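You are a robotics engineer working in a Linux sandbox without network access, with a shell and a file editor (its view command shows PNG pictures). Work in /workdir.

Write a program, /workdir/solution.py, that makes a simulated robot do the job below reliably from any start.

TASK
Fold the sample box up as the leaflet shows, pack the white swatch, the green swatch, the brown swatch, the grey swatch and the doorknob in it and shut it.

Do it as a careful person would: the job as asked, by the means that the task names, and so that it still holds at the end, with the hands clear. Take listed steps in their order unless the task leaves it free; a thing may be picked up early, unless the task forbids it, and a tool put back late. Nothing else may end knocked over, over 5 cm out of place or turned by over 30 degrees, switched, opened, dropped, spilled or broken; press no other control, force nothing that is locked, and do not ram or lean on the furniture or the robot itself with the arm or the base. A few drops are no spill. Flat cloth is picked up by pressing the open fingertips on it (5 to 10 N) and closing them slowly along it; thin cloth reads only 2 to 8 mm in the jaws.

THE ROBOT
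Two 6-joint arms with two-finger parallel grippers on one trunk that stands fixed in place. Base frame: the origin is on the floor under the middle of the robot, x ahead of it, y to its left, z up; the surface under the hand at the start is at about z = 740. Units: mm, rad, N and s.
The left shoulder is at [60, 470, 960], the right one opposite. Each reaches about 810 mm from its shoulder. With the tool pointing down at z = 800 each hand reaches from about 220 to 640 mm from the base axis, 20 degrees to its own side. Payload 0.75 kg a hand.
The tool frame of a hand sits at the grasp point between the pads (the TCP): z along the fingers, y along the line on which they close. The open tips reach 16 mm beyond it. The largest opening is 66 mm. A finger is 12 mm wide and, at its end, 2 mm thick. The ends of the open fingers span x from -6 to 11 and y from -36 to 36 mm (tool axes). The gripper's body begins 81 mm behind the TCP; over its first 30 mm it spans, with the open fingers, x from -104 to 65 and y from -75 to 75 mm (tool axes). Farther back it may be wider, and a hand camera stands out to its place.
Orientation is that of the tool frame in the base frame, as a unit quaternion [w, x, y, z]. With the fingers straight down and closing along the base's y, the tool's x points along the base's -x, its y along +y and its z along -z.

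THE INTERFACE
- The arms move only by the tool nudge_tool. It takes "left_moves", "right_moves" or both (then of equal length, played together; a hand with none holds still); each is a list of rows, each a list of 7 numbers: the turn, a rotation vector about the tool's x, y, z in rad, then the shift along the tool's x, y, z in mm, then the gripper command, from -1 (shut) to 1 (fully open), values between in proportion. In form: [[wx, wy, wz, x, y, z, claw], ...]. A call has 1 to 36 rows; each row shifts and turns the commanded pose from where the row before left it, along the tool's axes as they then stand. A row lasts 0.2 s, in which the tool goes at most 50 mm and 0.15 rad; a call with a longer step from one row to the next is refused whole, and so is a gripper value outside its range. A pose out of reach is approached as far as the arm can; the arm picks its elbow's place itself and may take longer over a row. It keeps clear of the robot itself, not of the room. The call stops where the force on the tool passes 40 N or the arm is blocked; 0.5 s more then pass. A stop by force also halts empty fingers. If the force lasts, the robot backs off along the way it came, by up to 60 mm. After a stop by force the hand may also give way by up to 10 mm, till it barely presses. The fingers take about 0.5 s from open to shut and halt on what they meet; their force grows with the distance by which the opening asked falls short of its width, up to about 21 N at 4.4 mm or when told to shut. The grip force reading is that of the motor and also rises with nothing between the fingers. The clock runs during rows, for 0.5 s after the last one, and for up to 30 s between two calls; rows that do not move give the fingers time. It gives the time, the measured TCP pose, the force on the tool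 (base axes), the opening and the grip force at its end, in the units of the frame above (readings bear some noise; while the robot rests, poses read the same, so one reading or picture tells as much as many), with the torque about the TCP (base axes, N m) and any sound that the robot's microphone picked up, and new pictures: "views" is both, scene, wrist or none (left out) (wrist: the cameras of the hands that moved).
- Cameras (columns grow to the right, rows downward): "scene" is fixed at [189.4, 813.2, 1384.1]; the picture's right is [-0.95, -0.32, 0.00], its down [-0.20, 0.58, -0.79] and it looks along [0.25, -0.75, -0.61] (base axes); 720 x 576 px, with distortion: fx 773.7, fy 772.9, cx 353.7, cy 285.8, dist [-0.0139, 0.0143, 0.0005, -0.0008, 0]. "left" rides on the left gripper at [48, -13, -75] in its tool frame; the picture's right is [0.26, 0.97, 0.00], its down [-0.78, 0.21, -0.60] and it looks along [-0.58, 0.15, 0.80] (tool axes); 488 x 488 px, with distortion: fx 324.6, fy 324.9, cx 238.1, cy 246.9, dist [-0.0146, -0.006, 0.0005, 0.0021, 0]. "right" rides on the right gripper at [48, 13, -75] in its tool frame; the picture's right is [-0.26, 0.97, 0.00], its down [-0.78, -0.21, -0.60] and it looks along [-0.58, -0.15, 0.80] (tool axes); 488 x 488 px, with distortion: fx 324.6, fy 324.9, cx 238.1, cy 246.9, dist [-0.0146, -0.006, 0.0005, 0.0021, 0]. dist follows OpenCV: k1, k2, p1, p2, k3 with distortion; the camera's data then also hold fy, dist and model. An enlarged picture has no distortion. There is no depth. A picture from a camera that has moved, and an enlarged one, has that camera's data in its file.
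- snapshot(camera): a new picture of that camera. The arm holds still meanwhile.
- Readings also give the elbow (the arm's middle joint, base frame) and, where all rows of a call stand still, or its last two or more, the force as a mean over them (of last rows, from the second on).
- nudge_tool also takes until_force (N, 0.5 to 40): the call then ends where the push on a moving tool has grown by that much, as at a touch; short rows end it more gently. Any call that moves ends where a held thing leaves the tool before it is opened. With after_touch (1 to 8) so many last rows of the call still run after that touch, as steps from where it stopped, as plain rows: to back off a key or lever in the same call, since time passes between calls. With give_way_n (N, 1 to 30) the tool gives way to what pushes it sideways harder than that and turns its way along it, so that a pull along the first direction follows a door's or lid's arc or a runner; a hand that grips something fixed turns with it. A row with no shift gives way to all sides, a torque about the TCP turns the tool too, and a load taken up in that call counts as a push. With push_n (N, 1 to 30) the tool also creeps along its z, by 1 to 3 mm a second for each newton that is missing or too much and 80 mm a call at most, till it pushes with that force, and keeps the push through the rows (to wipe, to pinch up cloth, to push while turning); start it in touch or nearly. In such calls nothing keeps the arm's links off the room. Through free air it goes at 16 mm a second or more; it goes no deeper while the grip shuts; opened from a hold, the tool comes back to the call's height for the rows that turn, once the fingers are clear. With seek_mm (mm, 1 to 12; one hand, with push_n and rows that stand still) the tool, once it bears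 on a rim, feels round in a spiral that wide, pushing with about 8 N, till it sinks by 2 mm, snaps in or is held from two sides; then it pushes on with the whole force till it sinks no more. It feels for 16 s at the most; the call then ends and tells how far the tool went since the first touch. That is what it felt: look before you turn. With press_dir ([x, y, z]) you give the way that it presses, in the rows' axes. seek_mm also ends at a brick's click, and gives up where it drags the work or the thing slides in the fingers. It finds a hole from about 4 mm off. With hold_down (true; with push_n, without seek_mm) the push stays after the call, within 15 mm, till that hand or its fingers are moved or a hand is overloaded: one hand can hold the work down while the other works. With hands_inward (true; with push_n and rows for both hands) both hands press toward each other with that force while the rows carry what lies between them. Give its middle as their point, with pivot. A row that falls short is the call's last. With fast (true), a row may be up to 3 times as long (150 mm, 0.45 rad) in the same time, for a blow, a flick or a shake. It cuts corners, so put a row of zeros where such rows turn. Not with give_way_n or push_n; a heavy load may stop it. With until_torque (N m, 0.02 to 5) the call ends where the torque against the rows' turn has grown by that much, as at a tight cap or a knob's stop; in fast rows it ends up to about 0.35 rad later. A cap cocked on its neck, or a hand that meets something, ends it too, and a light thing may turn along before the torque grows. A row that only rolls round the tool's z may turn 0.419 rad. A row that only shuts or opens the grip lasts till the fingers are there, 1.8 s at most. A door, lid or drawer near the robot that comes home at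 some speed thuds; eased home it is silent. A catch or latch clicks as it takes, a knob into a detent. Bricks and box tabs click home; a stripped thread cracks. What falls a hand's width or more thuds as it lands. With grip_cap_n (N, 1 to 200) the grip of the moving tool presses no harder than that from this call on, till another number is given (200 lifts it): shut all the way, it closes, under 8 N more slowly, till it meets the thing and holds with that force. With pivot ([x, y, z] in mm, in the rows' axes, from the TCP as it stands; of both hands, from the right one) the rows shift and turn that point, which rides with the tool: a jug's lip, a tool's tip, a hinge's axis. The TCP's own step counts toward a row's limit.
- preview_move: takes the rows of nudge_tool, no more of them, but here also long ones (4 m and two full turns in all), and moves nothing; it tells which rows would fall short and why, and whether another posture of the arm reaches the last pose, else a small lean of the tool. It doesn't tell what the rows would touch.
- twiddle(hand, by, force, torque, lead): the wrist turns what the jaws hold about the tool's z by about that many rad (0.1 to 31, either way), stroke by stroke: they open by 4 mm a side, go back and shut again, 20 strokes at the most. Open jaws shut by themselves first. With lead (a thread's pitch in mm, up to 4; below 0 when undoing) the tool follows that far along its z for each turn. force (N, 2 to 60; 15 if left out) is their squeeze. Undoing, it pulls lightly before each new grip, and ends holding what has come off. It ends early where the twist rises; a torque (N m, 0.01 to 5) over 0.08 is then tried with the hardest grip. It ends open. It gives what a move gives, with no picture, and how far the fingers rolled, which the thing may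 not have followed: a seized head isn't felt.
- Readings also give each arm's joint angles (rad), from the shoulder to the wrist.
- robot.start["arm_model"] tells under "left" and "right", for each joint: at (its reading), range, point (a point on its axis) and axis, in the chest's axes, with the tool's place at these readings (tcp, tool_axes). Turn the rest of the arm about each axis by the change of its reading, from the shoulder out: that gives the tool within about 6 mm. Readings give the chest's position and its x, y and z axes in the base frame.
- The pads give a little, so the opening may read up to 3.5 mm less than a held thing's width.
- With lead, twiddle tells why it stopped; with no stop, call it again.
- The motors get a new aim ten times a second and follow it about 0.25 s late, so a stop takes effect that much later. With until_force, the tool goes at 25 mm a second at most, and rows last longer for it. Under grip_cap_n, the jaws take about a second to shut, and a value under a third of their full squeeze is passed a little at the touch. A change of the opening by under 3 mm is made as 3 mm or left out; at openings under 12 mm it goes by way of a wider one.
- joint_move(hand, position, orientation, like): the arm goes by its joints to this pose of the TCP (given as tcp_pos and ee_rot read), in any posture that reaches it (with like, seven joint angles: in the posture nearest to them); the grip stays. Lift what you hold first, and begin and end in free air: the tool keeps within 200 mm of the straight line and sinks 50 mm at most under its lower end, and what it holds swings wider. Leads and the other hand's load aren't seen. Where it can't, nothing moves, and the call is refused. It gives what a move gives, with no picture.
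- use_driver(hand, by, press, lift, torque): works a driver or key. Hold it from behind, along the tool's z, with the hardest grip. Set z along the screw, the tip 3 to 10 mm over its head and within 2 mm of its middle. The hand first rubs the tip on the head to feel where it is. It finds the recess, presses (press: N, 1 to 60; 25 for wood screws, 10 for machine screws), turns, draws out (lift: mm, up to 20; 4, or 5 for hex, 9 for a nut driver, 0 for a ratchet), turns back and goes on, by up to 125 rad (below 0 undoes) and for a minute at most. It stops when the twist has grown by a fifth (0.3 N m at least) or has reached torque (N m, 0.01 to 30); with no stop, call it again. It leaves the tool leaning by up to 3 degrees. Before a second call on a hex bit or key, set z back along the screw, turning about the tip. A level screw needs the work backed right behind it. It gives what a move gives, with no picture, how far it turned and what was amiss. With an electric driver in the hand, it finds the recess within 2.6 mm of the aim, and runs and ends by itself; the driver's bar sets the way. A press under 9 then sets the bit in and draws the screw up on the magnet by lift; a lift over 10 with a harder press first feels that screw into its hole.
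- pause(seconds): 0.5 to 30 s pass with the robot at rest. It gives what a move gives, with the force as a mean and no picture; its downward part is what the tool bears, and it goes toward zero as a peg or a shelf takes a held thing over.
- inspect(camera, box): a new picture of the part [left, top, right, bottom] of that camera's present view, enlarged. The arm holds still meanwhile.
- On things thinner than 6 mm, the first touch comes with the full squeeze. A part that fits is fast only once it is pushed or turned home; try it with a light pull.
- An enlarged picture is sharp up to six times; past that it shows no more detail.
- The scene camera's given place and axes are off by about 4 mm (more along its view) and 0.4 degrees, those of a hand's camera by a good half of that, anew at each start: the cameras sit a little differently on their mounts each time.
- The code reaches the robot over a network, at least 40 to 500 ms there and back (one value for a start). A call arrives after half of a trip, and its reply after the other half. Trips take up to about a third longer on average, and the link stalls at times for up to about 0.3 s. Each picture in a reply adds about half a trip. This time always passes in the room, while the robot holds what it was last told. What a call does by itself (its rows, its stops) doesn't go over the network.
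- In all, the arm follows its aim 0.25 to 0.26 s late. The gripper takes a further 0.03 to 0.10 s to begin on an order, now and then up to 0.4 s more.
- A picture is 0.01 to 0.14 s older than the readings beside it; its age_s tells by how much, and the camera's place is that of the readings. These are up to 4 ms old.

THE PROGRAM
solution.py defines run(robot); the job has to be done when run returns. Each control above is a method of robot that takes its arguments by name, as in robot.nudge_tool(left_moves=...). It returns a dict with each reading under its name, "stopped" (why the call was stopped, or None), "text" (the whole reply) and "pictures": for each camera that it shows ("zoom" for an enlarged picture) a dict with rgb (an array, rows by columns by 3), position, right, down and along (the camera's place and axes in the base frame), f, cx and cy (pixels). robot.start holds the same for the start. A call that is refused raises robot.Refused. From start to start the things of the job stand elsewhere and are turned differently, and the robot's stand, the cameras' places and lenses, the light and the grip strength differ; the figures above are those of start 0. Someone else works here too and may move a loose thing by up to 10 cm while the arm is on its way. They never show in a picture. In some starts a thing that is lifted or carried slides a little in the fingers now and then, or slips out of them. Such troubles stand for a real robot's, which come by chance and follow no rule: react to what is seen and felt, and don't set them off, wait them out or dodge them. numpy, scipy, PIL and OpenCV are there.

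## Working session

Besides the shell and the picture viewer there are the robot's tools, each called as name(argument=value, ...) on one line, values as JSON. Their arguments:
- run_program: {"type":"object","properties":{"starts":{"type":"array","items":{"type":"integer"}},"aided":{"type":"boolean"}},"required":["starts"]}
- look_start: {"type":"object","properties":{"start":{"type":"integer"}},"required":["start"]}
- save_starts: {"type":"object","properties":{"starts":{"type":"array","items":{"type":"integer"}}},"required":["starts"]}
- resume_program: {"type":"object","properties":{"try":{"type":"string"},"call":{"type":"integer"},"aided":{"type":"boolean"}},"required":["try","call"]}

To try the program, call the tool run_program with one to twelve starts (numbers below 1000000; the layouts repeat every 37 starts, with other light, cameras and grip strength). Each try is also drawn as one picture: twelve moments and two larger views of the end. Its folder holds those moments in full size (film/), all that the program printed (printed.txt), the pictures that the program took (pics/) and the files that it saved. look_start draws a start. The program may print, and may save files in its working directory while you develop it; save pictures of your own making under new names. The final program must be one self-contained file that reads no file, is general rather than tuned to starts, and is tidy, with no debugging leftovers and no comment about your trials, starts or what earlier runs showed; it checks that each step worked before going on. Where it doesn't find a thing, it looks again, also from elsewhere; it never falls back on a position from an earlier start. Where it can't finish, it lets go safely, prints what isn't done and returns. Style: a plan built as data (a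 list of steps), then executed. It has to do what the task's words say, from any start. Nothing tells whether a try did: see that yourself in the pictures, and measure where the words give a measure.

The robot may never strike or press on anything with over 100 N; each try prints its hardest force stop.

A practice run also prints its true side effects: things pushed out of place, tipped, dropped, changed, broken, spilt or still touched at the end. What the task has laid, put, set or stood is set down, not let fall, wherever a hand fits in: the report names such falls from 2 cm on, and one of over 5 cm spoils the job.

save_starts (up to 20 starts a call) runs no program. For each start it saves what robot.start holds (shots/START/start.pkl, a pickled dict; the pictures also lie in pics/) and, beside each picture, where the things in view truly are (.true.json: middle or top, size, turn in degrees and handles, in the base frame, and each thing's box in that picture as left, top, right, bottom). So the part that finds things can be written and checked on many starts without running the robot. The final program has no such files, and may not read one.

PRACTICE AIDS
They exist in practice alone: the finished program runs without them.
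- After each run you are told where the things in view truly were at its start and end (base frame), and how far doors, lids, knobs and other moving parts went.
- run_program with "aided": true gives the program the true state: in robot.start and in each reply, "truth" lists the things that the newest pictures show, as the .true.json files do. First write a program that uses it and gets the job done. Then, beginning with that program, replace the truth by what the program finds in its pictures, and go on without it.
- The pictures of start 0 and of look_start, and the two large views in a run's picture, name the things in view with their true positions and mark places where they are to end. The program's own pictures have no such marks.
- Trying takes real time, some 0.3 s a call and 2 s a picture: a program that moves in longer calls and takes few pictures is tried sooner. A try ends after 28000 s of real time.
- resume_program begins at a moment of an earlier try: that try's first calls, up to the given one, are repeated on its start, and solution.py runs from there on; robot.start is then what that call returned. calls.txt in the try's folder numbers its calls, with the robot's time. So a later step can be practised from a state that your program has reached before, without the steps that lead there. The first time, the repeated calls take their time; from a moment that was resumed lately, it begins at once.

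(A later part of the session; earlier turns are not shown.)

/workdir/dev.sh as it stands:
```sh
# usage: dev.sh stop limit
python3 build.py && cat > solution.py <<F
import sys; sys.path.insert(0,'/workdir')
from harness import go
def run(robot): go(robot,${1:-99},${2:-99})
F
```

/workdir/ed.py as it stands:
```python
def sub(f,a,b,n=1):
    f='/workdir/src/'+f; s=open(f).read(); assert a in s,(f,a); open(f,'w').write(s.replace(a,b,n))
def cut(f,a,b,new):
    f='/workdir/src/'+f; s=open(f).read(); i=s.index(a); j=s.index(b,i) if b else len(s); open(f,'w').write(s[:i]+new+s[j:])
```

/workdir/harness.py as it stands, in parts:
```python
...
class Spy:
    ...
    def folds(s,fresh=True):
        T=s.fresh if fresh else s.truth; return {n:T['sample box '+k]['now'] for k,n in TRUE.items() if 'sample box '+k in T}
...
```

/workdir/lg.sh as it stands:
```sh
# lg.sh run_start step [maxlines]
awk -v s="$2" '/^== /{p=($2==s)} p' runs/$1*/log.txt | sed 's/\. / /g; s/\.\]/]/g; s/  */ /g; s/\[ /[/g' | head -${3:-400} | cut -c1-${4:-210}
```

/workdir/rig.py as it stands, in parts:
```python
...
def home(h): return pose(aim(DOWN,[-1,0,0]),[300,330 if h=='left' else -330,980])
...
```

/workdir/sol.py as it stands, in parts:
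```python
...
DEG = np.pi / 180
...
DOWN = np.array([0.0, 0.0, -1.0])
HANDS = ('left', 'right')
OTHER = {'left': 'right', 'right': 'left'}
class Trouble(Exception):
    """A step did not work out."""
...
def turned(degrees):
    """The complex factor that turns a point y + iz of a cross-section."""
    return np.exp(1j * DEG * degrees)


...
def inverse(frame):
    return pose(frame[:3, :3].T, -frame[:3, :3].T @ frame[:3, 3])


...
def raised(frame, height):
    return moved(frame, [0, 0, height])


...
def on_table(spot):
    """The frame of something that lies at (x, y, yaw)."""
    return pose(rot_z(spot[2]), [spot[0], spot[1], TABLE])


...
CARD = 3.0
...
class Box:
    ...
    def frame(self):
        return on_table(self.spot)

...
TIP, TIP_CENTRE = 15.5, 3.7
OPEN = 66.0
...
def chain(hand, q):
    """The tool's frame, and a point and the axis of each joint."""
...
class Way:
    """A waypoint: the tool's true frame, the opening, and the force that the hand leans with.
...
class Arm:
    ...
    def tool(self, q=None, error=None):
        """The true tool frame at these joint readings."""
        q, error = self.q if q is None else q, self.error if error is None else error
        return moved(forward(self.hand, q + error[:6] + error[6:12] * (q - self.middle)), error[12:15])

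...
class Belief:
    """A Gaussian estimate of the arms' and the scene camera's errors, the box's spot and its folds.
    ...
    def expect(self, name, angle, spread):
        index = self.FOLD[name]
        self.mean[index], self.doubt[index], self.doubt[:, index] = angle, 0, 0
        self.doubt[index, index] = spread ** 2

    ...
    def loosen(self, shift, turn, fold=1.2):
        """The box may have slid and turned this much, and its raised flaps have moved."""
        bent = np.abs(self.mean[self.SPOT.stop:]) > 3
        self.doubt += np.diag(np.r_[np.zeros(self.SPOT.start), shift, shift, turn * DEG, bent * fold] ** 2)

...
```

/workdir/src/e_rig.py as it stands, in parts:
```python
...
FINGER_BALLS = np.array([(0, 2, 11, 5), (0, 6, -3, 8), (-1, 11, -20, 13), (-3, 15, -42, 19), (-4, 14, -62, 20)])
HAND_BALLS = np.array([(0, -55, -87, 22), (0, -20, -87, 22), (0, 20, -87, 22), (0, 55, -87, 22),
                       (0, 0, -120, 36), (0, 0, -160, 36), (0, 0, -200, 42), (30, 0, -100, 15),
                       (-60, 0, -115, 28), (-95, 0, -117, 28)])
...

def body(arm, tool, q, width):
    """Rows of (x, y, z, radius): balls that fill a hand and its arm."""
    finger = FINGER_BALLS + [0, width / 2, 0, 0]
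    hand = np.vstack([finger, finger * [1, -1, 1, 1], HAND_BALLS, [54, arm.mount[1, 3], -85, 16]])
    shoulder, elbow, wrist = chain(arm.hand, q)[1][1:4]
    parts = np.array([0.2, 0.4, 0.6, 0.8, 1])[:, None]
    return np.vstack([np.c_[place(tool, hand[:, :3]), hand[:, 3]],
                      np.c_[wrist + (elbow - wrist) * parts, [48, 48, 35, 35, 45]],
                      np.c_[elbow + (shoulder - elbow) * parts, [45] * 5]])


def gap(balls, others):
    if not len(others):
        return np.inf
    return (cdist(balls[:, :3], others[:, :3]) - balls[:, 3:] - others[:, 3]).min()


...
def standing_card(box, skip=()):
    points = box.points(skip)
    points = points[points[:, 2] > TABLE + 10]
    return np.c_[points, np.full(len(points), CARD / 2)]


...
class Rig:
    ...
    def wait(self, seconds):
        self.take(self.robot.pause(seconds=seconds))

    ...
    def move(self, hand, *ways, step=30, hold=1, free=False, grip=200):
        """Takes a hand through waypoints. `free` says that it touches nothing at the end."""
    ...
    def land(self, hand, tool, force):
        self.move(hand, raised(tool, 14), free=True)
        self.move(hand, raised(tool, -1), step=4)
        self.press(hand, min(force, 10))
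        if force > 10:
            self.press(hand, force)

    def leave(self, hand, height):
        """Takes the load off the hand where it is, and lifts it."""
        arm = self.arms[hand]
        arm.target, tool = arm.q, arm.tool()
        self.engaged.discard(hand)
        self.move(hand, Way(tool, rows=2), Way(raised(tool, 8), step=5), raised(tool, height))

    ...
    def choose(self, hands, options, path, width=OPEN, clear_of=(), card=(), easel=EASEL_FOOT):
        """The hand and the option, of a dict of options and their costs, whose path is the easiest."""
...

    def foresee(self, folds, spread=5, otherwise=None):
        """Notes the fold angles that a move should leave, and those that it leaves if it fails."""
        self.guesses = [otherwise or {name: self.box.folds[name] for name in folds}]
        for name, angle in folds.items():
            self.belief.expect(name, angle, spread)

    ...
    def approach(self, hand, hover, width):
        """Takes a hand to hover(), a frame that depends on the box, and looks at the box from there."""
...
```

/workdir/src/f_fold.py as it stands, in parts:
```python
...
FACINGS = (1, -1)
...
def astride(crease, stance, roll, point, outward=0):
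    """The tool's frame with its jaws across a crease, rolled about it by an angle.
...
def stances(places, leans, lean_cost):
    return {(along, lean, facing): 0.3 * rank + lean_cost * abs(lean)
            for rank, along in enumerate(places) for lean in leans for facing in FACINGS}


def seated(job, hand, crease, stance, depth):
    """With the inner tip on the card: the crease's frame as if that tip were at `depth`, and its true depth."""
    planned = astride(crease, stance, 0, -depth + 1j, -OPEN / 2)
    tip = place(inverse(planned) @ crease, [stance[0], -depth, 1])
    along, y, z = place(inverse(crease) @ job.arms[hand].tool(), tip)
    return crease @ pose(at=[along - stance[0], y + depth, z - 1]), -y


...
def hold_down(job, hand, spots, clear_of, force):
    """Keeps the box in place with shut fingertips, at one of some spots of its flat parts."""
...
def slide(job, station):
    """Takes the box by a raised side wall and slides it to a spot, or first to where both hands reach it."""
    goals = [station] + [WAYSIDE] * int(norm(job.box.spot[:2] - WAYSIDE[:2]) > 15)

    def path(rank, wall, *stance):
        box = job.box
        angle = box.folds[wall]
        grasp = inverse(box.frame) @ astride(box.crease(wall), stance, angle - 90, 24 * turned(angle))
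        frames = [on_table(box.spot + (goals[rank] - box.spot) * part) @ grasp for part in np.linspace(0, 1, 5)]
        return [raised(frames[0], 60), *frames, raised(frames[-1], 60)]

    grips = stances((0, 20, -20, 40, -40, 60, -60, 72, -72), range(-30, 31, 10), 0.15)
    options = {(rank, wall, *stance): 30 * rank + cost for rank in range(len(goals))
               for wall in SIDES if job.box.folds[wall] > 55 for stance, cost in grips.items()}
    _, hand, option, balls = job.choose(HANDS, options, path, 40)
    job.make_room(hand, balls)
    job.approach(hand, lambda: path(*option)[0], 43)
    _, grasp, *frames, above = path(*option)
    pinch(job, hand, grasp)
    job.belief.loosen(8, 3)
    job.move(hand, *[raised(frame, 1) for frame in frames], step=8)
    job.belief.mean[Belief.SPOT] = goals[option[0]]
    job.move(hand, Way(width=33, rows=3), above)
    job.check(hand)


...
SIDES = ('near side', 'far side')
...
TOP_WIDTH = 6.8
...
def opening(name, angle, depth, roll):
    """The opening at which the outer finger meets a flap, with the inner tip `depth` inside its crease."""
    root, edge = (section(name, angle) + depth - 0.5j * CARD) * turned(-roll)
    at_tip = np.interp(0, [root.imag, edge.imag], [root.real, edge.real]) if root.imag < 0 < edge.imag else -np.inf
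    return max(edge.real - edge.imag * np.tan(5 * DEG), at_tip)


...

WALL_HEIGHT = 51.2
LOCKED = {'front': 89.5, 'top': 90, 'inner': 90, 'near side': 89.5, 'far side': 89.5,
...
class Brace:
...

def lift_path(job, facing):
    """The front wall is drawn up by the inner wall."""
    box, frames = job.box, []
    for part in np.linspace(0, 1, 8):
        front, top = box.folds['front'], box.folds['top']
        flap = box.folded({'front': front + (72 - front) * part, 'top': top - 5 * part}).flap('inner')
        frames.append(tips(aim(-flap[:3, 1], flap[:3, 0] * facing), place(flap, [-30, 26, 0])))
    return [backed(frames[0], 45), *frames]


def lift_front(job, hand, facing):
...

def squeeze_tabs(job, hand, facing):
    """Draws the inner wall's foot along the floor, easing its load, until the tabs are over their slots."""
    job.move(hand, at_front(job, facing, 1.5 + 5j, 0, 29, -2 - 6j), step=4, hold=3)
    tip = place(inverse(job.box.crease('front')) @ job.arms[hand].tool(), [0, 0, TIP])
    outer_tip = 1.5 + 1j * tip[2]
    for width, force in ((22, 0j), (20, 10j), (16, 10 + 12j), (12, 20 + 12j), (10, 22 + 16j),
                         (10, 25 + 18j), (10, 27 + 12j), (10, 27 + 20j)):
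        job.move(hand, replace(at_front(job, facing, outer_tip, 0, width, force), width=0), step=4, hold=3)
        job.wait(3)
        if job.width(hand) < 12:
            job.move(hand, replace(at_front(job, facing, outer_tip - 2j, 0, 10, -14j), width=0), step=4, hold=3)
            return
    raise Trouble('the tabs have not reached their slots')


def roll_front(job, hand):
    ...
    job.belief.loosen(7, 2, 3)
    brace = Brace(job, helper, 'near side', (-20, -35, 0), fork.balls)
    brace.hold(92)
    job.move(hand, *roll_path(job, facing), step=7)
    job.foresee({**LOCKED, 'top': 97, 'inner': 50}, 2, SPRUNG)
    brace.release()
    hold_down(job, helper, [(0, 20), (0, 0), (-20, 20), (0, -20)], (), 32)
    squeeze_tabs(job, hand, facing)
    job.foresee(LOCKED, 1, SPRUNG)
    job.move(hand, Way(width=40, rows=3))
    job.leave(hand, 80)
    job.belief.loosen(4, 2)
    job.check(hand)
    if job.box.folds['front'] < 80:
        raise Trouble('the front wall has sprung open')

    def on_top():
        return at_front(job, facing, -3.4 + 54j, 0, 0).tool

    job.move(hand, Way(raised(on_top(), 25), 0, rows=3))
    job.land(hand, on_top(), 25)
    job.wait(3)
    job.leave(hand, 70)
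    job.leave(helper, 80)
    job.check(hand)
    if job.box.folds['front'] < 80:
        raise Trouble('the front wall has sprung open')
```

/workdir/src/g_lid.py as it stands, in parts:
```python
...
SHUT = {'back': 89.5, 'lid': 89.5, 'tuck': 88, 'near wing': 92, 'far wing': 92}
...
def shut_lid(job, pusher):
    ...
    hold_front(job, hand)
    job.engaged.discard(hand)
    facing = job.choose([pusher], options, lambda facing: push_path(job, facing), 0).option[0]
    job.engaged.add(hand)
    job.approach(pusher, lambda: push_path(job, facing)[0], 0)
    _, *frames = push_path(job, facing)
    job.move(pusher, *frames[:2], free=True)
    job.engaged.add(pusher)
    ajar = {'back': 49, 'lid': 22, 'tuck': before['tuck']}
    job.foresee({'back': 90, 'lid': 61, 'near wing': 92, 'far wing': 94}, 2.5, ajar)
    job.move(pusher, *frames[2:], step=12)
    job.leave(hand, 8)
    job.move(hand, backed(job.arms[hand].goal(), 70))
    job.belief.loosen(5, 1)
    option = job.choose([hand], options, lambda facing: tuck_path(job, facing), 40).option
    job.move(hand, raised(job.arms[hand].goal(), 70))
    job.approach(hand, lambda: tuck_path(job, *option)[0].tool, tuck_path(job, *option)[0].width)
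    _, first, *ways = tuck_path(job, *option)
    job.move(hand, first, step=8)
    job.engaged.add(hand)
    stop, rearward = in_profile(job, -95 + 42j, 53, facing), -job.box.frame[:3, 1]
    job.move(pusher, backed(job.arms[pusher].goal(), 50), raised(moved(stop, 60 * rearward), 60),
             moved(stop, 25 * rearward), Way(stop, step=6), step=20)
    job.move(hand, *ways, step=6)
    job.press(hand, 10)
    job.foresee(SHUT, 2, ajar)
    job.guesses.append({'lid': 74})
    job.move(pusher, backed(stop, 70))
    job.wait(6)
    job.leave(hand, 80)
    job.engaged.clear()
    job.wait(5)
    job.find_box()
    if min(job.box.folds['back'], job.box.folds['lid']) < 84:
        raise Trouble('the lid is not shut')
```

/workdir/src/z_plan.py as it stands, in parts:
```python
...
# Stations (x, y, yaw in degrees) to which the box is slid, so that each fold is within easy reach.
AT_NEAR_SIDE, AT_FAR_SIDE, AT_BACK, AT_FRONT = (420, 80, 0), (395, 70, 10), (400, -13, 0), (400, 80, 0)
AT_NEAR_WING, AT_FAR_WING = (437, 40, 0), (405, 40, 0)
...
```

```bash
cd /workdir; bash lg.sh 066 14 85 | sed 's/nBE=[0-9]* //g;s/fBE=[0-9]* //g; s/<carry_out:[0-9]*//' | grep -v -E "press:|travel:|land:"
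```

```text
== 14 raise the front wall and lock it over the ears t624 c321 box(399,75,0,t0) nS=77 fS=78 nFE=76 fFE=77 T=60
 choice roll_front:1571 l (-1,) c0
 choice roll_front:1572 l (-1,) c0
 choice __init__:1478<roll_front:1574 r (25, 20, 30, -1) c20
 see#0 r ok n36 w0 [4.4 -0.6 -0.1] 
 hold:1490<roll_front:1575 r c328 tip[94 -17 18] e[0 -2 0] w52.2 f[11 10 10] box(398,75,0,t0) nS=77 fS=88 nFE=76 fFE=77 T=60 
 see#1 l ok n39 w0 [6.4 -0.4 -0.2] 
 pinch:1220<lift_front:1542 l c332 tip[-29 159 30] e[1 0 -0] w43.0 f[-4 3 4] 
 pinch:1221<lift_front:1542 l c333 tip[-28 158 32] e[2 -0 2] w2.1 f[2 1 -0] box(398,74,0,t0) nS=77 fS=88 nFE=76 fFE=77 T=61 
 lift_front:1544<roll_front:1577 l c334 tip[-29 93 73] e[1 6 -3] w2.1 f[-9 14 3] box(397,73,1,t0) nS=75 fS=87 nFE=80 fFE=86 F=61 T=68 
 wait 5 c335 w2.1 52.7 box(397,72,1,t0) nS=75 fS=87 nFE=80 fFE=86 F=62 T=68
 lift_front:1547<roll_front:1577 l c336 tip[-30 116 142] e[0 -1 -0] w43.0 f[0 1 -6] box(397,72,1,t0) nS=75 fS=87 nFE=77 fFE=81 F=33 T=60 
 see#2 l ok n37 w0 [4.6 1.2 -0.3] fFE 76/81~5
 see#3 l ok n80 w0 [3.8 -1.3 -0.1] fFE 76/81~5
 l c340 tip[1 149 50] e[1 0 0] w66.0 f[-5 2 4] box(397,72,1,t0) nS=75 fS=87 nFE=77 fFE=80 F=28 T=60 r c340 tip[96 -16 19] e[-1 -3 0] w52.4
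 l c341 tip[1 114 35] e[1 -0 0] w66.0 f[-5 3 3] r c341 tip[95 -16 19] e[-1 -3 0] w52.4
 l c342 tip[1 94 58] e[1 3 -3] w66.0 f[2 2 -10] box(397,72,1,t0) nS=74 fS=87 nFE=78 fFE=86 F=56 T=60 r c342 tip[96 -16 19] e[-1 -4 0] w52.9
 l c343 tip[1 86 64] e[1 4 -2] w66.0 f[-8 10 4] box(396,72,1,t0) nS=73 fS=87 nFE=84 fFE=88 F=73 T=57 r c343 tip[96 -17 19] e[-1 -4 0] w52.9
 l c344 tip[1 82 65] e[1 7 -3] w66.0 f[-8 15 4] box(398,68,2,t0) nS=73 fS=87 nFE=84 fFE=88 F=75 T=55 r c344 tip[97 -19 18] e[1 -6 -0] w52.7
 l c345 tip[1 80 59] e[1 2 3] w61.9 f[-5 11 1] box(399,65,2,t0) nS=73 fS=87 nFE=83 fFE=87 F=68 T=71 I=2 r c345 tip[99 -20 18] e[2 -7 -0] w52.7
 l c346 tip[1 85 46] e[1 9 -7] w55.7 f[-8 14 10] box(399,65,3,t0) nS=80 fS=87 nFE=93 fFE=86 F=53 T=97 I=6 r c346 tip[99 -20 18] e[2 -8 -0] w52.7
 hold:1490<roll_front:1583 r c347 tip[99 -21 18] e[4 -8 0] w52.7 f[2 0 16] box(399,65,3,t0) nS=81 fS=87 nFE=93 fFE=86 F=53 T=97 I=6 
 release:1494<roll_front:1584 r c348 tip[106 -22 21] e[3 -9 -0] w65.5 f[-9 -12 9] box(401,62,3,t0) nS=82 fS=86 nFE=92 fFE=84 F=51 T=98 I=7 
 leave:987<release:1495 r c349 tip[106 -23 103] e[1 -1 2] w66.0 f[1 -0 -5] box(388,50,2,t0) nS=83 fS=86 nFE=91 fFE=84 F=49 T=100 I=8 
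 choice __init__:1478<roll_front:1586 r (6, -35, -10, 1) c2
 see#4 r NO n24 w15 [12.8 20.7 -1.1] nS 77/83~4 nFE 100/91~5 fFE 90/84~5 F 86/49~5 T 73/100~5 I 3/8~4
 see#5 r NO n24 w15 [12.8 20.7 -1.1] nS 77/83~4 nFE 100/91~5 fFE 90/84~5 F 86/49~5 T 73/100~5 I 3/8~4
 choice view:1111<check:1146 r (30, 0, 280) c2
 see#6 r ok n101 w0 GUESS [5.3 -0.9 0.4] nFE 83/91~6 fFE 78/84~6 F 51/48~3 T 75/101~3 I 33/8~3
 hold:1490<roll_front:1587 r c360 tip[-92 -31 7] e[-3 -0 -0] w37.5 f[-6 -8 20] box(387,48,1,t0) nS=89 fS=87 nFE=86 fFE=85 F=47 T=102 I=8 
 l c361 tip[2 84 39] e[2 11 -5] w53.8 f[-8 13 8] box(387,47,1,t0) nS=90 fS=88 nFE=134 fFE=133 F=59 T=100 I=9 r c361 tip[-92 -31 7] e[-2 -0 0] w37.5
 l c362 tip[2 81 36] e[2 8 -0] w52.9 f[-9 14 12] box(387,47,1,t0) nS=89 fS=86 nFE=116 fFE=127 F=65 T=96 I=12 r c362 tip[-92 -31 7] e[-2 -0 0] w37.5
 l c363 tip[3 80 34] e[3 5 4] w52.9 f[-9 13 16] box(387,47,1,t0) nS=90 fS=88 nFE=130 fFE=140 F=67 T=94 I=15 r c363 tip[-91 -31 7] e[-2 -0 0] w37.3
 l c364 tip[3 82 29] e[3 4 4] w52.0 f[-7 11 17] box(387,47,1,t0) nS=90 fS=87 nFE=129 fFE=139 F=67 T=94 I=15 r c364 tip[-91 -31 7] e[-2 -0 0] w37.3
 l c365 tip[4 84 25] e[4 5 7] w51.3 f[-9 13 16] box(388,47,1,t0) nS=90 fS=87 nFE=117 fFE=131 F=67 T=95 I=14 r c365 tip[-91 -31 7] e[-2 -0 0] w37.3
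 release:1494<roll_front:1590 r c366 tip[-104 -30 8] e[1 0 -0] w65.3 f[5 9 4] box(388,47,1,t0) nS=90 fS=86 nFE=104 fFE=127 F=67 T=95 I=13 
 leave:987<release:1495 r c367 tip[-103 -29 91] e[1 1 3] w65.5 f[2 1 -5] box(388,46,1,t0) nS=90 fS=86 nFE=99 fFE=126 F=67 T=95 I=13 
 choice hold_down:1238<roll_front:1591 r (3, 40, 40, 150) c7
 see#7 r none n0 w3 [4.3 3.1 0.4] fS 90/86~2 nFE 90/97~2 fFE 90/126~2 F 90/67~2 I 50/13~2
 squeeze_tabs:1555<roll_front:1592 l c374 tip[6 81 13] e[6 2 7] w48.1 f[-2 9 17] box(389,45,1,t0) fS=86 nFE=94 fFE=126 F=68 T=95 I=12 
 squeeze_tabs:1560<roll_front:1592 l c375 tip[5 81 13] e[5 -1 -0] w48.1 f[12 -12 -4] box(388,45,1,t0) fS=86 nFE=93 fFE=125 F=67 T=95 I=12 
 wait 3 c376 w48.1 0.0 box(388,46,1,t0) fS=86 nFE=93 fFE=124 F=67 T=95 I=12
 squeeze_tabs:1560<roll_front:1592 l c377 tip[5 81 13] e[5 -2 -0] w48.1 f[6 -7 -10] box(388,46,1,t0) fS=86 nFE=93 fFE=123 F=67 T=96 I=11 
 wait 3 c378 w48.1 0.0 box(388,46,1,t0) fS=85 nFE=93 fFE=120 F=68 T=95 I=10
 squeeze_tabs:1560<roll_front:1592 l c379 tip[5 87 16] e[5 2 3] w47.8 f[8 -13 -4] box(388,46,1,t0) fS=84 nFE=88 fFE=110 F=62 T=97 I=10 
 wait 3 c380 w47.6 0.0 box(388,46,1,t0) fS=84 nFE=88 fFE=109 F=60 T=98 I=10
 ! stop: stopped in row 4 (left hand): the held thing left the tool; the commanded pose is now the measured one
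 squeeze_tabs:1560<roll_front:1592 l c383 tip[14 110 29] e[14 23 16] w12.2 f[-4 -1 18] box(388,46,1,t0) fS=78 nFE=80 fFE=80 F=58 T=51 
!!! Trying to raise the front wall and lock it over the ears: the left hand did not get where it was sent move:967<squeeze_tabs:1560<roll_front:1592 c383
```

```bash
cd /workdir && bash lg.sh 063_start5 14 400 | sed -n '61,140p' | sed 's/nBE=[0-9]* //g;s/fBE=[0-9]* //g; s/<carry_out:[0-9]*//' | grep -v -E "press:|travel:|land:|let_go|choice" | cut -c1-170
```

```text
 see#79 s ok n95 w0 [4.7 4.4 -0.5] nFE 90/77~6 fFE 90/77~6 F 89/48~6 T 97/39~6 I 50/-0~6
 see#80 l ok n189 w7 GUESS [3.6 1.9 -0.5] nFE 82/77~6 fFE 81/77~2 F 34/48~2 T 62/39~3 I 30/-0~3
 see#81 r ok n116 w9 [4.2 -0.7 -0.5] T 64/39~3 I 31/-0~3
 see#82 l NO n36 w24 [4.2 -0.7 -0.5] nFE 82/77~6 F 31/48~2 T 64/39~3 I 31/-0~3
 see#83 l NO n36 w24 [4.2 -0.7 -0.5] nFE 82/77~6 F 31/48~2 T 64/39~3 I 31/-0~3
 see#84 l NO n79 w30 [4.2 -0.7 -0.5] nFE 82/77~7 F 31/48~4 T 64/39~5 I 31/-0~5
 see#85 l ok n110 w0 [4.7 -0.9 -0.5] nFE 82/77~7 F 31/48~5 T 64/39~5 I 31/-0~5
 pinch:1215<slide:1257 l c394 tip[113 64 35] e[1 -4 8] w43.9 f[-9 4 8] box(388,40,1,t0) nS=76 fS=77 nFE=77 fFE=73 F=42 T=39 
 pinch:1216<slide:1257 l c395 tip[116 65 34] e[3 -3 6] w3.9 f[-2 0 10] box(383,44,-2,t4) nS=76 fS=69 nFE=76 fFE=51 F=28 T=39 B=-3 
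 slide:1259<bring_box:1272 l c396 tip[122 103 34] e[1 -4 6] w3.0 f[9 -6 -2] box(390,84,-2,t3) nS=76 fS=71 nFE=76 fFE=49 F=24 T=39 B=-3 
 slide:1261<bring_box:1272 l c397 tip[113 68 87] e[1 1 -0] w32.9 f[-0 0 -5] box(390,88,-1,t0) fS=70 nFE=76 fFE=62 F=36 T=39 
 see#86 l none n13 w6 [10 -8 1] fS 77/70~2 nFE 82/76~7 fFE 78/62~5 F 31/36~5 T 64/39~6 I 31/0~6
 see#87 l NO n63 w38 [10 -8 1] fS 77/70~4 nFE 82/76~8 fFE 78/62~6 F 31/36~6 T 64/39~6 I 31/0~6
 see#88 l ok n124 w0 [4.2 0.4 -0.3] nFE 82/76~8 fFE 78/62~7 F 31/36~7 T 64/39~7 I 31/0~7
 see#89 l NO n17 w16 [4.2 0.4 -0.3] nFE 82/76~9 fFE 78/62~7 F 31/36~7 T 64/39~7 I 31/0~7
 see#90 l NO n17 w16 [4.2 0.4 -0.3] nFE 82/76~9 fFE 78/62~7 F 31/36~7 T 64/39~7 I 31/0~7
 see#91 l NO n72 w45 [4.2 0.4 -0.3] nFE 82/76~9 fFE 78/62~8 F 31/36~7 T 64/39~8 I 31/0~8
 see#92 l ok n125 w0 [4.2 1 -0.3] nFE 82/76~10 fFE 78/62~8 F 31/36~8 T 64/39~8 I 31/0~8
 pinch:1215<slide:1257 l c413 tip[117 67 32] e[1 -1 5] w43.9 f[-10 4 7] box(390,88,-1,t0) nS=76 fS=70 nFE=76 fFE=61 F=36 T=39 
 pinch:1216<slide:1257 l c414 tip[118 66 31] e[2 -2 5] w3.5 f[-2 1 9] box(383,94,-4,t3) nS=76 fS=63 nFE=76 fFE=35 F=20 T=39 B=-2 
 slide:1259<bring_box:1272 l c415 tip[122 63 31] e[2 2 3] w3.2 f[-14 9 10] box(390,88,-2,t2) nS=76 fS=63 nFE=76 fFE=34 F=19 T=39 B=-2 
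 slide:1261<bring_box:1272 l c416 tip[114 66 85] e[-2 -2 -2] w32.9 f[4 -2 -5] box(389,88,-2,t0) fS=64 nFE=76 fFE=57 F=33 T=39 
 see#93 l NO n9 w12 [11 -8 2] fS 70/64~2 nFE 82/76~10 fFE 78/57~8 T 64/39~9 I 31/0~9
 see#94 l NO n67 w31 [11 -8 2] fS 70/64~4 nFE 82/76~10 fFE 78/57~9 T 64/39~9 I 31/0~9
 see#95 l ok n126 w0 [5 0.8 -0.1] nFE 82/76~11 fFE 78/57~9 T 64/39~10 I 31/0~10
 see#96 l ok n66 w0 [5.3 0.9 0.2] nFE 82/76~11 fFE 78/57~9 T 64/39~10 I 31/0~10
 pinch:1215<slide:1257 l c424 tip[-112 20 24] e[0 -0 -0] w42.8 f[1 0 4] 
 pinch:1216<slide:1257 l c425 tip[-113 20 23] e[-0 0 -1] w2.1 f[1 -1 5] box(389,88,-2,t0) nS=75 nFE=76 fFE=57 F=34 T=39 
 slide:1259<bring_box:1272 l c426 tip[-107 7 25] e[0 -1 -0] w2.1 f[-2 7 2] box(394,79,0,t0) nS=75 nFE=76 fFE=57 F=34 T=39 
 slide:1261<bring_box:1272 l c427 tip[-113 19 83] e[-1 -1 -1] w32.9 f[-1 1 -5] box(395,79,0,t0) nS=75 nFE=76 fFE=57 F=34 T=39 
 see#97 l ok n87 w0 [2.1 3.7 0.1] nS 78/75~0 nFE 82/76~11 fFE 78/57~10 F 31/34~9 T 64/39~10 I 31/0~10
 see#98 r ok n39 w0 [3.8 0.4 -0.2] nS 78/75~1 nFE 82/76~11 F 31/34~10 T 64/39~10 I 31/0~10
 hold:1485<roll_front:1570 r c435 tip[99 -33 18] e[3 -2 0] w49.0 f[10 9 12] box(394,78,0,t0) nS=75 fS=84 nFE=76 F=34 T=39 
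 see#99 l ok n40 w4 [3.8 -0.1 -0.2] nFE 82/76~11 T 75/39~7 I 41/0~8
 ! stop: stopped in row 25 (left hand): the force on the tool passed its limit at 44 N (the readings are from after the
 roll_front:1577 l c439 tip[3 67 76] e[0 0 0] w46.9 f[0 2 2] box(394,72,0,t0) nS=72 fS=83 nFE=98 fFE=100 F=92 T=28 I=-4 
!!! Trying to raise the front wall and lock it over the ears: the left hand met something hard move:958<roll_front:1577 c439
```

```bash
cd /workdir && cat > e1.py <<'E'
from ed import *
cut('e_rig.py','def body(arm','def gap(','''def hand_balls(tool, width, camera_side=0):
    """Rows of (x, y, z, radius): balls that fill a hand."""
    finger = FINGER_BALLS + [0, width / 2, 0, 0]
    balls = np.vstack([finger, finger * [1, -1, 1, 1], HAND_BALLS, [54, camera_side, -85, 16]])
    return np.c_[place(tool, balls[:, :3]), balls[:, 3]]


def body(arm, tool, q, width):
    """Balls that fill a hand and its arm."""
    shoulder, elbow, wrist = chain(arm.hand, q)[1][1:4]
    parts = np.array([0.2, 0.4, 0.6, 0.8, 1])[:, None]
    return np.vstack([hand_balls(tool, width, arm.mount[1, 3]),
                      np.c_[wrist + (elbow - wrist) * parts, [48, 48, 35, 35, 45]],
                      np.c_[elbow + (shoulder - elbow) * parts, [45] * 5]])


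''')
sub('e_rig.py','''    def foresee(self, folds, spread=5, otherwise=None):
        """Notes the fold angles that a move should leave, and those that it leaves if it fails."""
        self.guesses = [otherwise or {name: self.box.folds[name] for name in folds}]
''','''    def foresee(self, folds, spread=5, otherwise=()):
        """Notes the fold angles that a move should leave, and those that it may leave if it fails."""
        self.guesses = otherwise or [{name: self.box.folds[name] for name in folds}]
''')
sub('g_lid.py',"ajar = {'back': 49, 'lid': 22, 'tuck': before['tuck']}","ajar = [{'back': 49, 'lid': 22, 'tuck': before['tuck']}]")
sub('g_lid.py',"""    job.foresee(SHUT, 2, ajar)
    job.guesses.append({'lid': 74})
""","""    job.foresee(SHUT, 2, [*ajar, {'lid': 74}])
""")
cut('f_fold.py','    def path(rank, wall, *stance):','    _, hand, option, balls = job.choose(HANDS, options, path, 40)','''    def astride_wall(wall, stance):
        angle = job.box.folds[wall]
        return astride(job.box.crease(wall), stance, angle - 90, 24 * turned(angle))

    def path(rank, wall, *stance):
        box = job.box
        grasp = inverse(box.frame) @ astride_wall(wall, stance)
        frames = [on_table(box.spot + (goals[rank] - box.spot) * part) @ grasp for part in np.linspace(0, 1, 5)]
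        return [raised(frames[0], 60), *frames, raised(frames[-1], 60)]

    options = {}
    for wall in SIDES:
        card = standing_card(job.box, (wall,))
        for stance, cost in stances((0, 20, -20, 40, -40, 60, -60, 72, -72), range(-30, 31, 10), 0.15).items():
            if job.box.folds[wall] > 55 and gap(hand_balls(astride_wall(wall, stance), 30), card) > 3:
                options.update({(rank, wall, *stance): 30 * rank + cost for rank in range(len(goals))})
''')
cut('f_fold.py','WALL_HEIGHT = 51.2','def lift_path','''WALL_HEIGHT, FORK_PLACE = 51.2, 40
LOCKED = {'front': 89.5, 'top': 90, 'inner': 90, 'near side': 89.5, 'far side': 89.5,
          'near front ear': 90, 'far front ear': 90}
SPRUNG = [{'front': front, 'top': top, 'inner': inner, 'near side': 78, 'far side': 78,
           'near front ear': 78, 'far front ear': 78}
          for front in (35, 52) for top, inner in ((40, 0), (60, 0), (60, 30), (60, 55))]


class Brace:
    """A hand that stands astride a side wall and holds it upright, so that its ear lies low."""
    DEPTH = 35

    def __init__(self, job, hand, name, places, clear_of):
        def path(roll, *stance):
            return [astride(job.box.crease(name), stance, roll, 1.5j - self.DEPTH, -width / 2)
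                    for width in (OPEN, opening(name, 90, self.DEPTH, roll))]

        options = {(roll, *stance): cost + 0.1 * roll for roll in (6, 15, 25)
                   for stance, cost in stances(places, range(-30, 31, 10), 0.1).items()}
        option = job.choose([hand], options, path, 60, clear_of, standing_card(job.box, (name,))).option
        job.approach(hand, lambda: raised(path(*option)[0], 70), OPEN)
        job.land(hand, path(*option)[0], 20)
        job.engaged.add(hand)
        self.job, self.hand, self.name, self.roll, self.stance = job, hand, name, option[0], option[1:]
        self.crease, self.depth = seated(job, hand, job.box.crease(name), self.stance, self.DEPTH)

    def way(self, width, force):
        return Way(astride(self.crease, self.stance, self.roll, 1j - self.DEPTH, -width / 2), width, force)

    def hold(self, angle, press=20, push=0):
        """Holds the wall at an angle, pressing the floor down and pushing it towards the front."""
        way = self.way(opening(self.name, angle, self.depth, self.roll), self.job.box.frame[:3, :3] @ [0, push, -press])
        self.job.move(self.hand, replace(way, width=way.width + 1.5, rows=2), step=3)
        self.job.belief.expect(self.name, angle - 3, 3)

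    def place(self):
        return place(self.job.arms[self.hand].tool(), [TIP_CENTRE, 0, TIP])[:2]

    def release(self):
        self.job.move(self.hand, self.way(OPEN, DOWN * 12), step=5)
        self.job.leave(self.hand, 80)


def at_front(job, facing, outer_tip, roll, width, force=0j):
    """A waypoint astride the front wall; the tip and the force are y + iz in its crease's frame."""
    crease = job.box.crease('front')
    return Way(astride(crease, (FORK_PLACE, 0, facing), roll, outer_tip, width / 2), width,
               crease[:3, :3] @ [0, force.real, force.imag])


def under_front(job, facing, angle, force):
    """The outer tip of the open jaws holds the front wall at an angle."""
    return at_front(job, facing, turned(angle) * (43 - 0.5j * CARD), np.interp(angle, [50, 80], [-53, -58]), OPEN, force)


def over_front(job, facing, angle, reach, height, force):
    """The outer tip holds the front wall upright; the inner one has the inner wall rolled to an angle."""
    top = WALL_HEIGHT + TOP_WIDTH * turned(min(88, angle - 8))
    outer_tip = CARD / 2 + 1j * height
    span = outer_tip - 1j * (top + turned(angle) * (reach - 0.5j * CARD))
    return at_front(job, facing, outer_tip, min(np.angle(span) / DEG, 0), abs(span), force)


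def entry_path(job, facing):
    """The outer finger slips under the front wall and raises it."""
    entry = turned(job.box.folds['front']) * (43 - 17j)
    entry = entry.real + 1j * max(entry.imag, 6)
    return ([at_front(job, facing, entry + offset, -52, OPEN) for offset in (35 + 65j, 35 + 15j, 0)]
            + [under_front(job, facing, 62, -4 + 2j), under_front(job, facing, 80, -8 + 2j)])


def fork_path(job, facing):
    """With the front wall upright, the inner finger lays its top level."""
    return [over_front(job, facing, 60, 28, 41, -10 + 0j), over_front(job, facing, 70, 30, 38, -8 - 12j)]


def roll_path(job, facing):
    """The jaws close and stand up, and so roll the inner wall down over the ears."""
    keys = ((95, 32, 34, -1 - 6j), (115, 33, 30, -1 - 8j), (130, 34, 26, -1 - 9j), (145, 35, 22, -9j))
    return [over_front(job, facing, *key) for key in keys] + [at_front(job, facing, 1.5 + 16j, 0, 28, -3j)]


''')
cut('f_fold.py','def squeeze_tabs','    job.foresee(LOCKED, 1, SPRUNG)','''def stand_front(job, hand, facing, brace):
    """Pushes the front wall against the side wall's end, harder and harder, as the box gives way."""
    job.approach(hand, lambda: entry_path(job, facing)[0].tool, OPEN)
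    _, lower, *ways = entry_path(job, facing)
    job.engaged.add(hand)
    job.foresee({'front': 86, 'top': 73, 'inner': 3, 'near front ear': 100, 'far front ear': 90}, 4, SPRUNG)
    job.move(hand, replace(lower, step=15), ways[0], step=7)
    held_at, lag = brace.place(), np.inf
    job.move(hand, *ways[1:], step=7)
    for force in (10, 13, 16, 19, 22):
        job.move(hand, replace(under_front(job, facing, 90.5, 2j - force), rows=2), step=5)
        job.wait(2)
        job.belief.mean[Belief.SPOT][:2] += brace.place() - held_at
        held_at = brace.place()
        lag = (job.arms[hand].tool() - under_front(job, facing, 90.5, 0j).tool)[:3, 3] @ job.box.frame[:3, 1]
        if lag < 1:
            break
    if lag > 6:
        raise Trouble('the front wall does not come upright')
    job.wait(3)


def follow(job, hand, ways):
    """Rolls the inner wall along a path, and checks that the jaws could close on the way."""
    job.move(hand, *ways, step=7)
    if job.width(hand) > ways[-1].width + 7:
        raise Trouble('the inner wall does not roll over')


def squeeze_tabs(job, hand, facing):
    """Draws the inner wall's foot along the floor, easing its load, until the tabs are over their slots."""
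    job.move(hand, at_front(job, facing, 1.5 + 5j, 0, 29, -2 - 6j), step=4, hold=3)
    tip = place(inverse(job.box.crease('front')) @ job.arms[hand].tool(), [0, 0, TIP])
    outer_tip = 1.5 + 1j * tip[2]
    for width, force in ((22, 0j), (20, 10j), (16, 10 + 12j), (12, 20 + 12j), (10, 22 + 16j),
                         (10, 25 + 18j), (10, 27 + 12j), (10, 27 + 20j)):
        job.move(hand, replace(at_front(job, facing, outer_tip, 0, width, force), width=0), step=4, hold=3)
        job.wait(3)
        if job.width(hand) < 5:
            raise Trouble('the inner wall has slipped from the fingers')
        if job.width(hand) < 12:
            job.move(hand, replace(at_front(job, facing, outer_tip - 2j, 0, 10, -14j), width=0), step=4, hold=3)
            return
    raise Trouble('the tabs have not reached their slots')


def roll_front(job, hand):
    """Raises the front wall and rolls the inner wall over both ears until its tabs click home."""
    helper, options, flat = OTHER[hand], {(facing,): 0 for facing in FACINGS}, job.box.folds['front'] < 22

    def whole_path(facing):
        return entry_path(job, facing)[2:] + fork_path(job, facing) + roll_path(job, facing)

    lift = job.choose([hand], options, lambda facing: lift_path(job, facing), 30) if flat else None
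    _, _, (facing,), balls = job.choose([hand], options, whole_path)
    early = np.vstack([hand_balls(way.tool, way.width) for way in entry_path(job, facing) + fork_path(job, facing)])
    brace = Brace(job, helper, 'far side', (20, 35, 0), np.vstack([early, lift.balls]) if flat else early)
    brace.hold(89)
    if flat:
        lift_front(job, hand, *lift.option)
    brace.hold(90, 27, 5)
    stand_front(job, hand, facing, brace)
    follow(job, hand, fork_path(job, facing))
    brace.hold(92, 27, 3)
    job.wait(3)
    brace.release()
    job.belief.loosen(7, 2, 3)
    brace = Brace(job, helper, 'near side', (-20, -35, 0), balls)
    if job.box.folds['front'] < 70:
        raise Trouble('the front wall has fallen back')
    brace.hold(92)
    follow(job, hand, roll_path(job, facing))
    job.foresee({**LOCKED, 'top': 97, 'inner': 50}, 2, SPRUNG)
    brace.release()
    hold_down(job, helper, [(FORK_PLACE + u, v) for u, v in ((0, 20), (0, 0), (0, -20), (-20, -20))], (), 32)
    squeeze_tabs(job, hand, facing)
''')
sub('f_fold.py','job.land(hand, on_top(), 25)','job.land(hand, on_top(), 30)')
sub('z_plan.py','(400, -13, 0), (400, 80, 0)','(400, -13, 0), (390, 55, 0)')
E
python3 e1.py; bash dev.sh 15 0; python3 dry2.py v 16 0 1 2 3 4 5 | grep -E "FAIL|raise the front|crease the top" | cut -c1-230
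```

```text
0 crease the top of the front  110s cpu0.3 {'room': 16} l(0, 'near side', 0, 0, 1) c5; l(-15, 0, 1) c2
0 FAIL raise the front wall and lock it over the ears the inner wall has slipped from the fingers ['roll_front', 'squeeze_tabs'] ['l(-1,) c0', 'l(-1,) c0', 'r(6, 20, 30, -1) c12', 'r(6, -35, 0, 1) c1', 'r(3, 40, 20, -150) c8']
1 crease the top of the front  110s cpu0.3 {'room': 16} l(0, 'near side', 0, 0, 1) c5; l(-15, 0, 1) c2
1 FAIL raise the front wall and lock it over the ears the inner wall has slipped from the fingers ['roll_front', 'squeeze_tabs'] ['l(-1,) c0', 'l(-1,) c0', 'r(6, 20, 30, -1) c12', 'r(6, -35, 0, 1) c1', 'r(3, 40, 40, 150) c9']
2 crease the top of the front  110s cpu0.3 {'room': 16} l(0, 'near side', 0, 0, 1) c5; l(-15, 0, 1) c2
2 FAIL raise the front wall and lock it over the ears the inner wall has slipped from the fingers ['roll_front', 'squeeze_tabs'] ['l(-1,) c0', 'l(-1,) c0', 'r(6, 20, 30, -1) c13', 'r(6, -35, 0, 1) c2', 'r(3, 40, 20, -150) c8']
3 crease the top of the front  110s cpu0.3 {'room': 16} l(0, 'near side', 0, 0, 1) c5; l(-15, 0, 1) c2
3 FAIL raise the front wall and lock it over the ears the inner wall has slipped from the fingers ['roll_front', 'squeeze_tabs'] ['l(-1,) c0', 'l(-1,) c0', 'r(6, 20, 30, -1) c12', 'r(6, -35, 0, 1) c1', 'r(3, 40, 20, -150) c6']
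4 crease the top of the front  110s cpu0.3 {'room': 16} l(0, 'near side', 0, 0, 1) c5; l(-15, 0, 1) c2
4 FAIL raise the front wall and lock it over the ears the inner wall has slipped from the fingers ['roll_front', 'squeeze_tabs'] ['l(-1,) c0', 'l(-1,) c0', 'r(6, 20, 30, -1) c12', 'r(6, -35, 0, 1) c1', 'r(3, 40, 20, -150) c8']
5 crease the top of the front  110s cpu0.3 {'room': 16} l(0, 'near side', 0, 0, 1) c5; l(-15, 0, 1) c2
5 FAIL raise the front wall and lock it over the ears the inner wall has slipped from the fingers ['roll_front', 'squeeze_tabs'] ['l(-1,) c0', 'l(-1,) c0', 'r(6, 20, 30, -1) c12', 'r(6, -35, 0, 1) c1', 'r(3, 40, 20, -150) c7']
```

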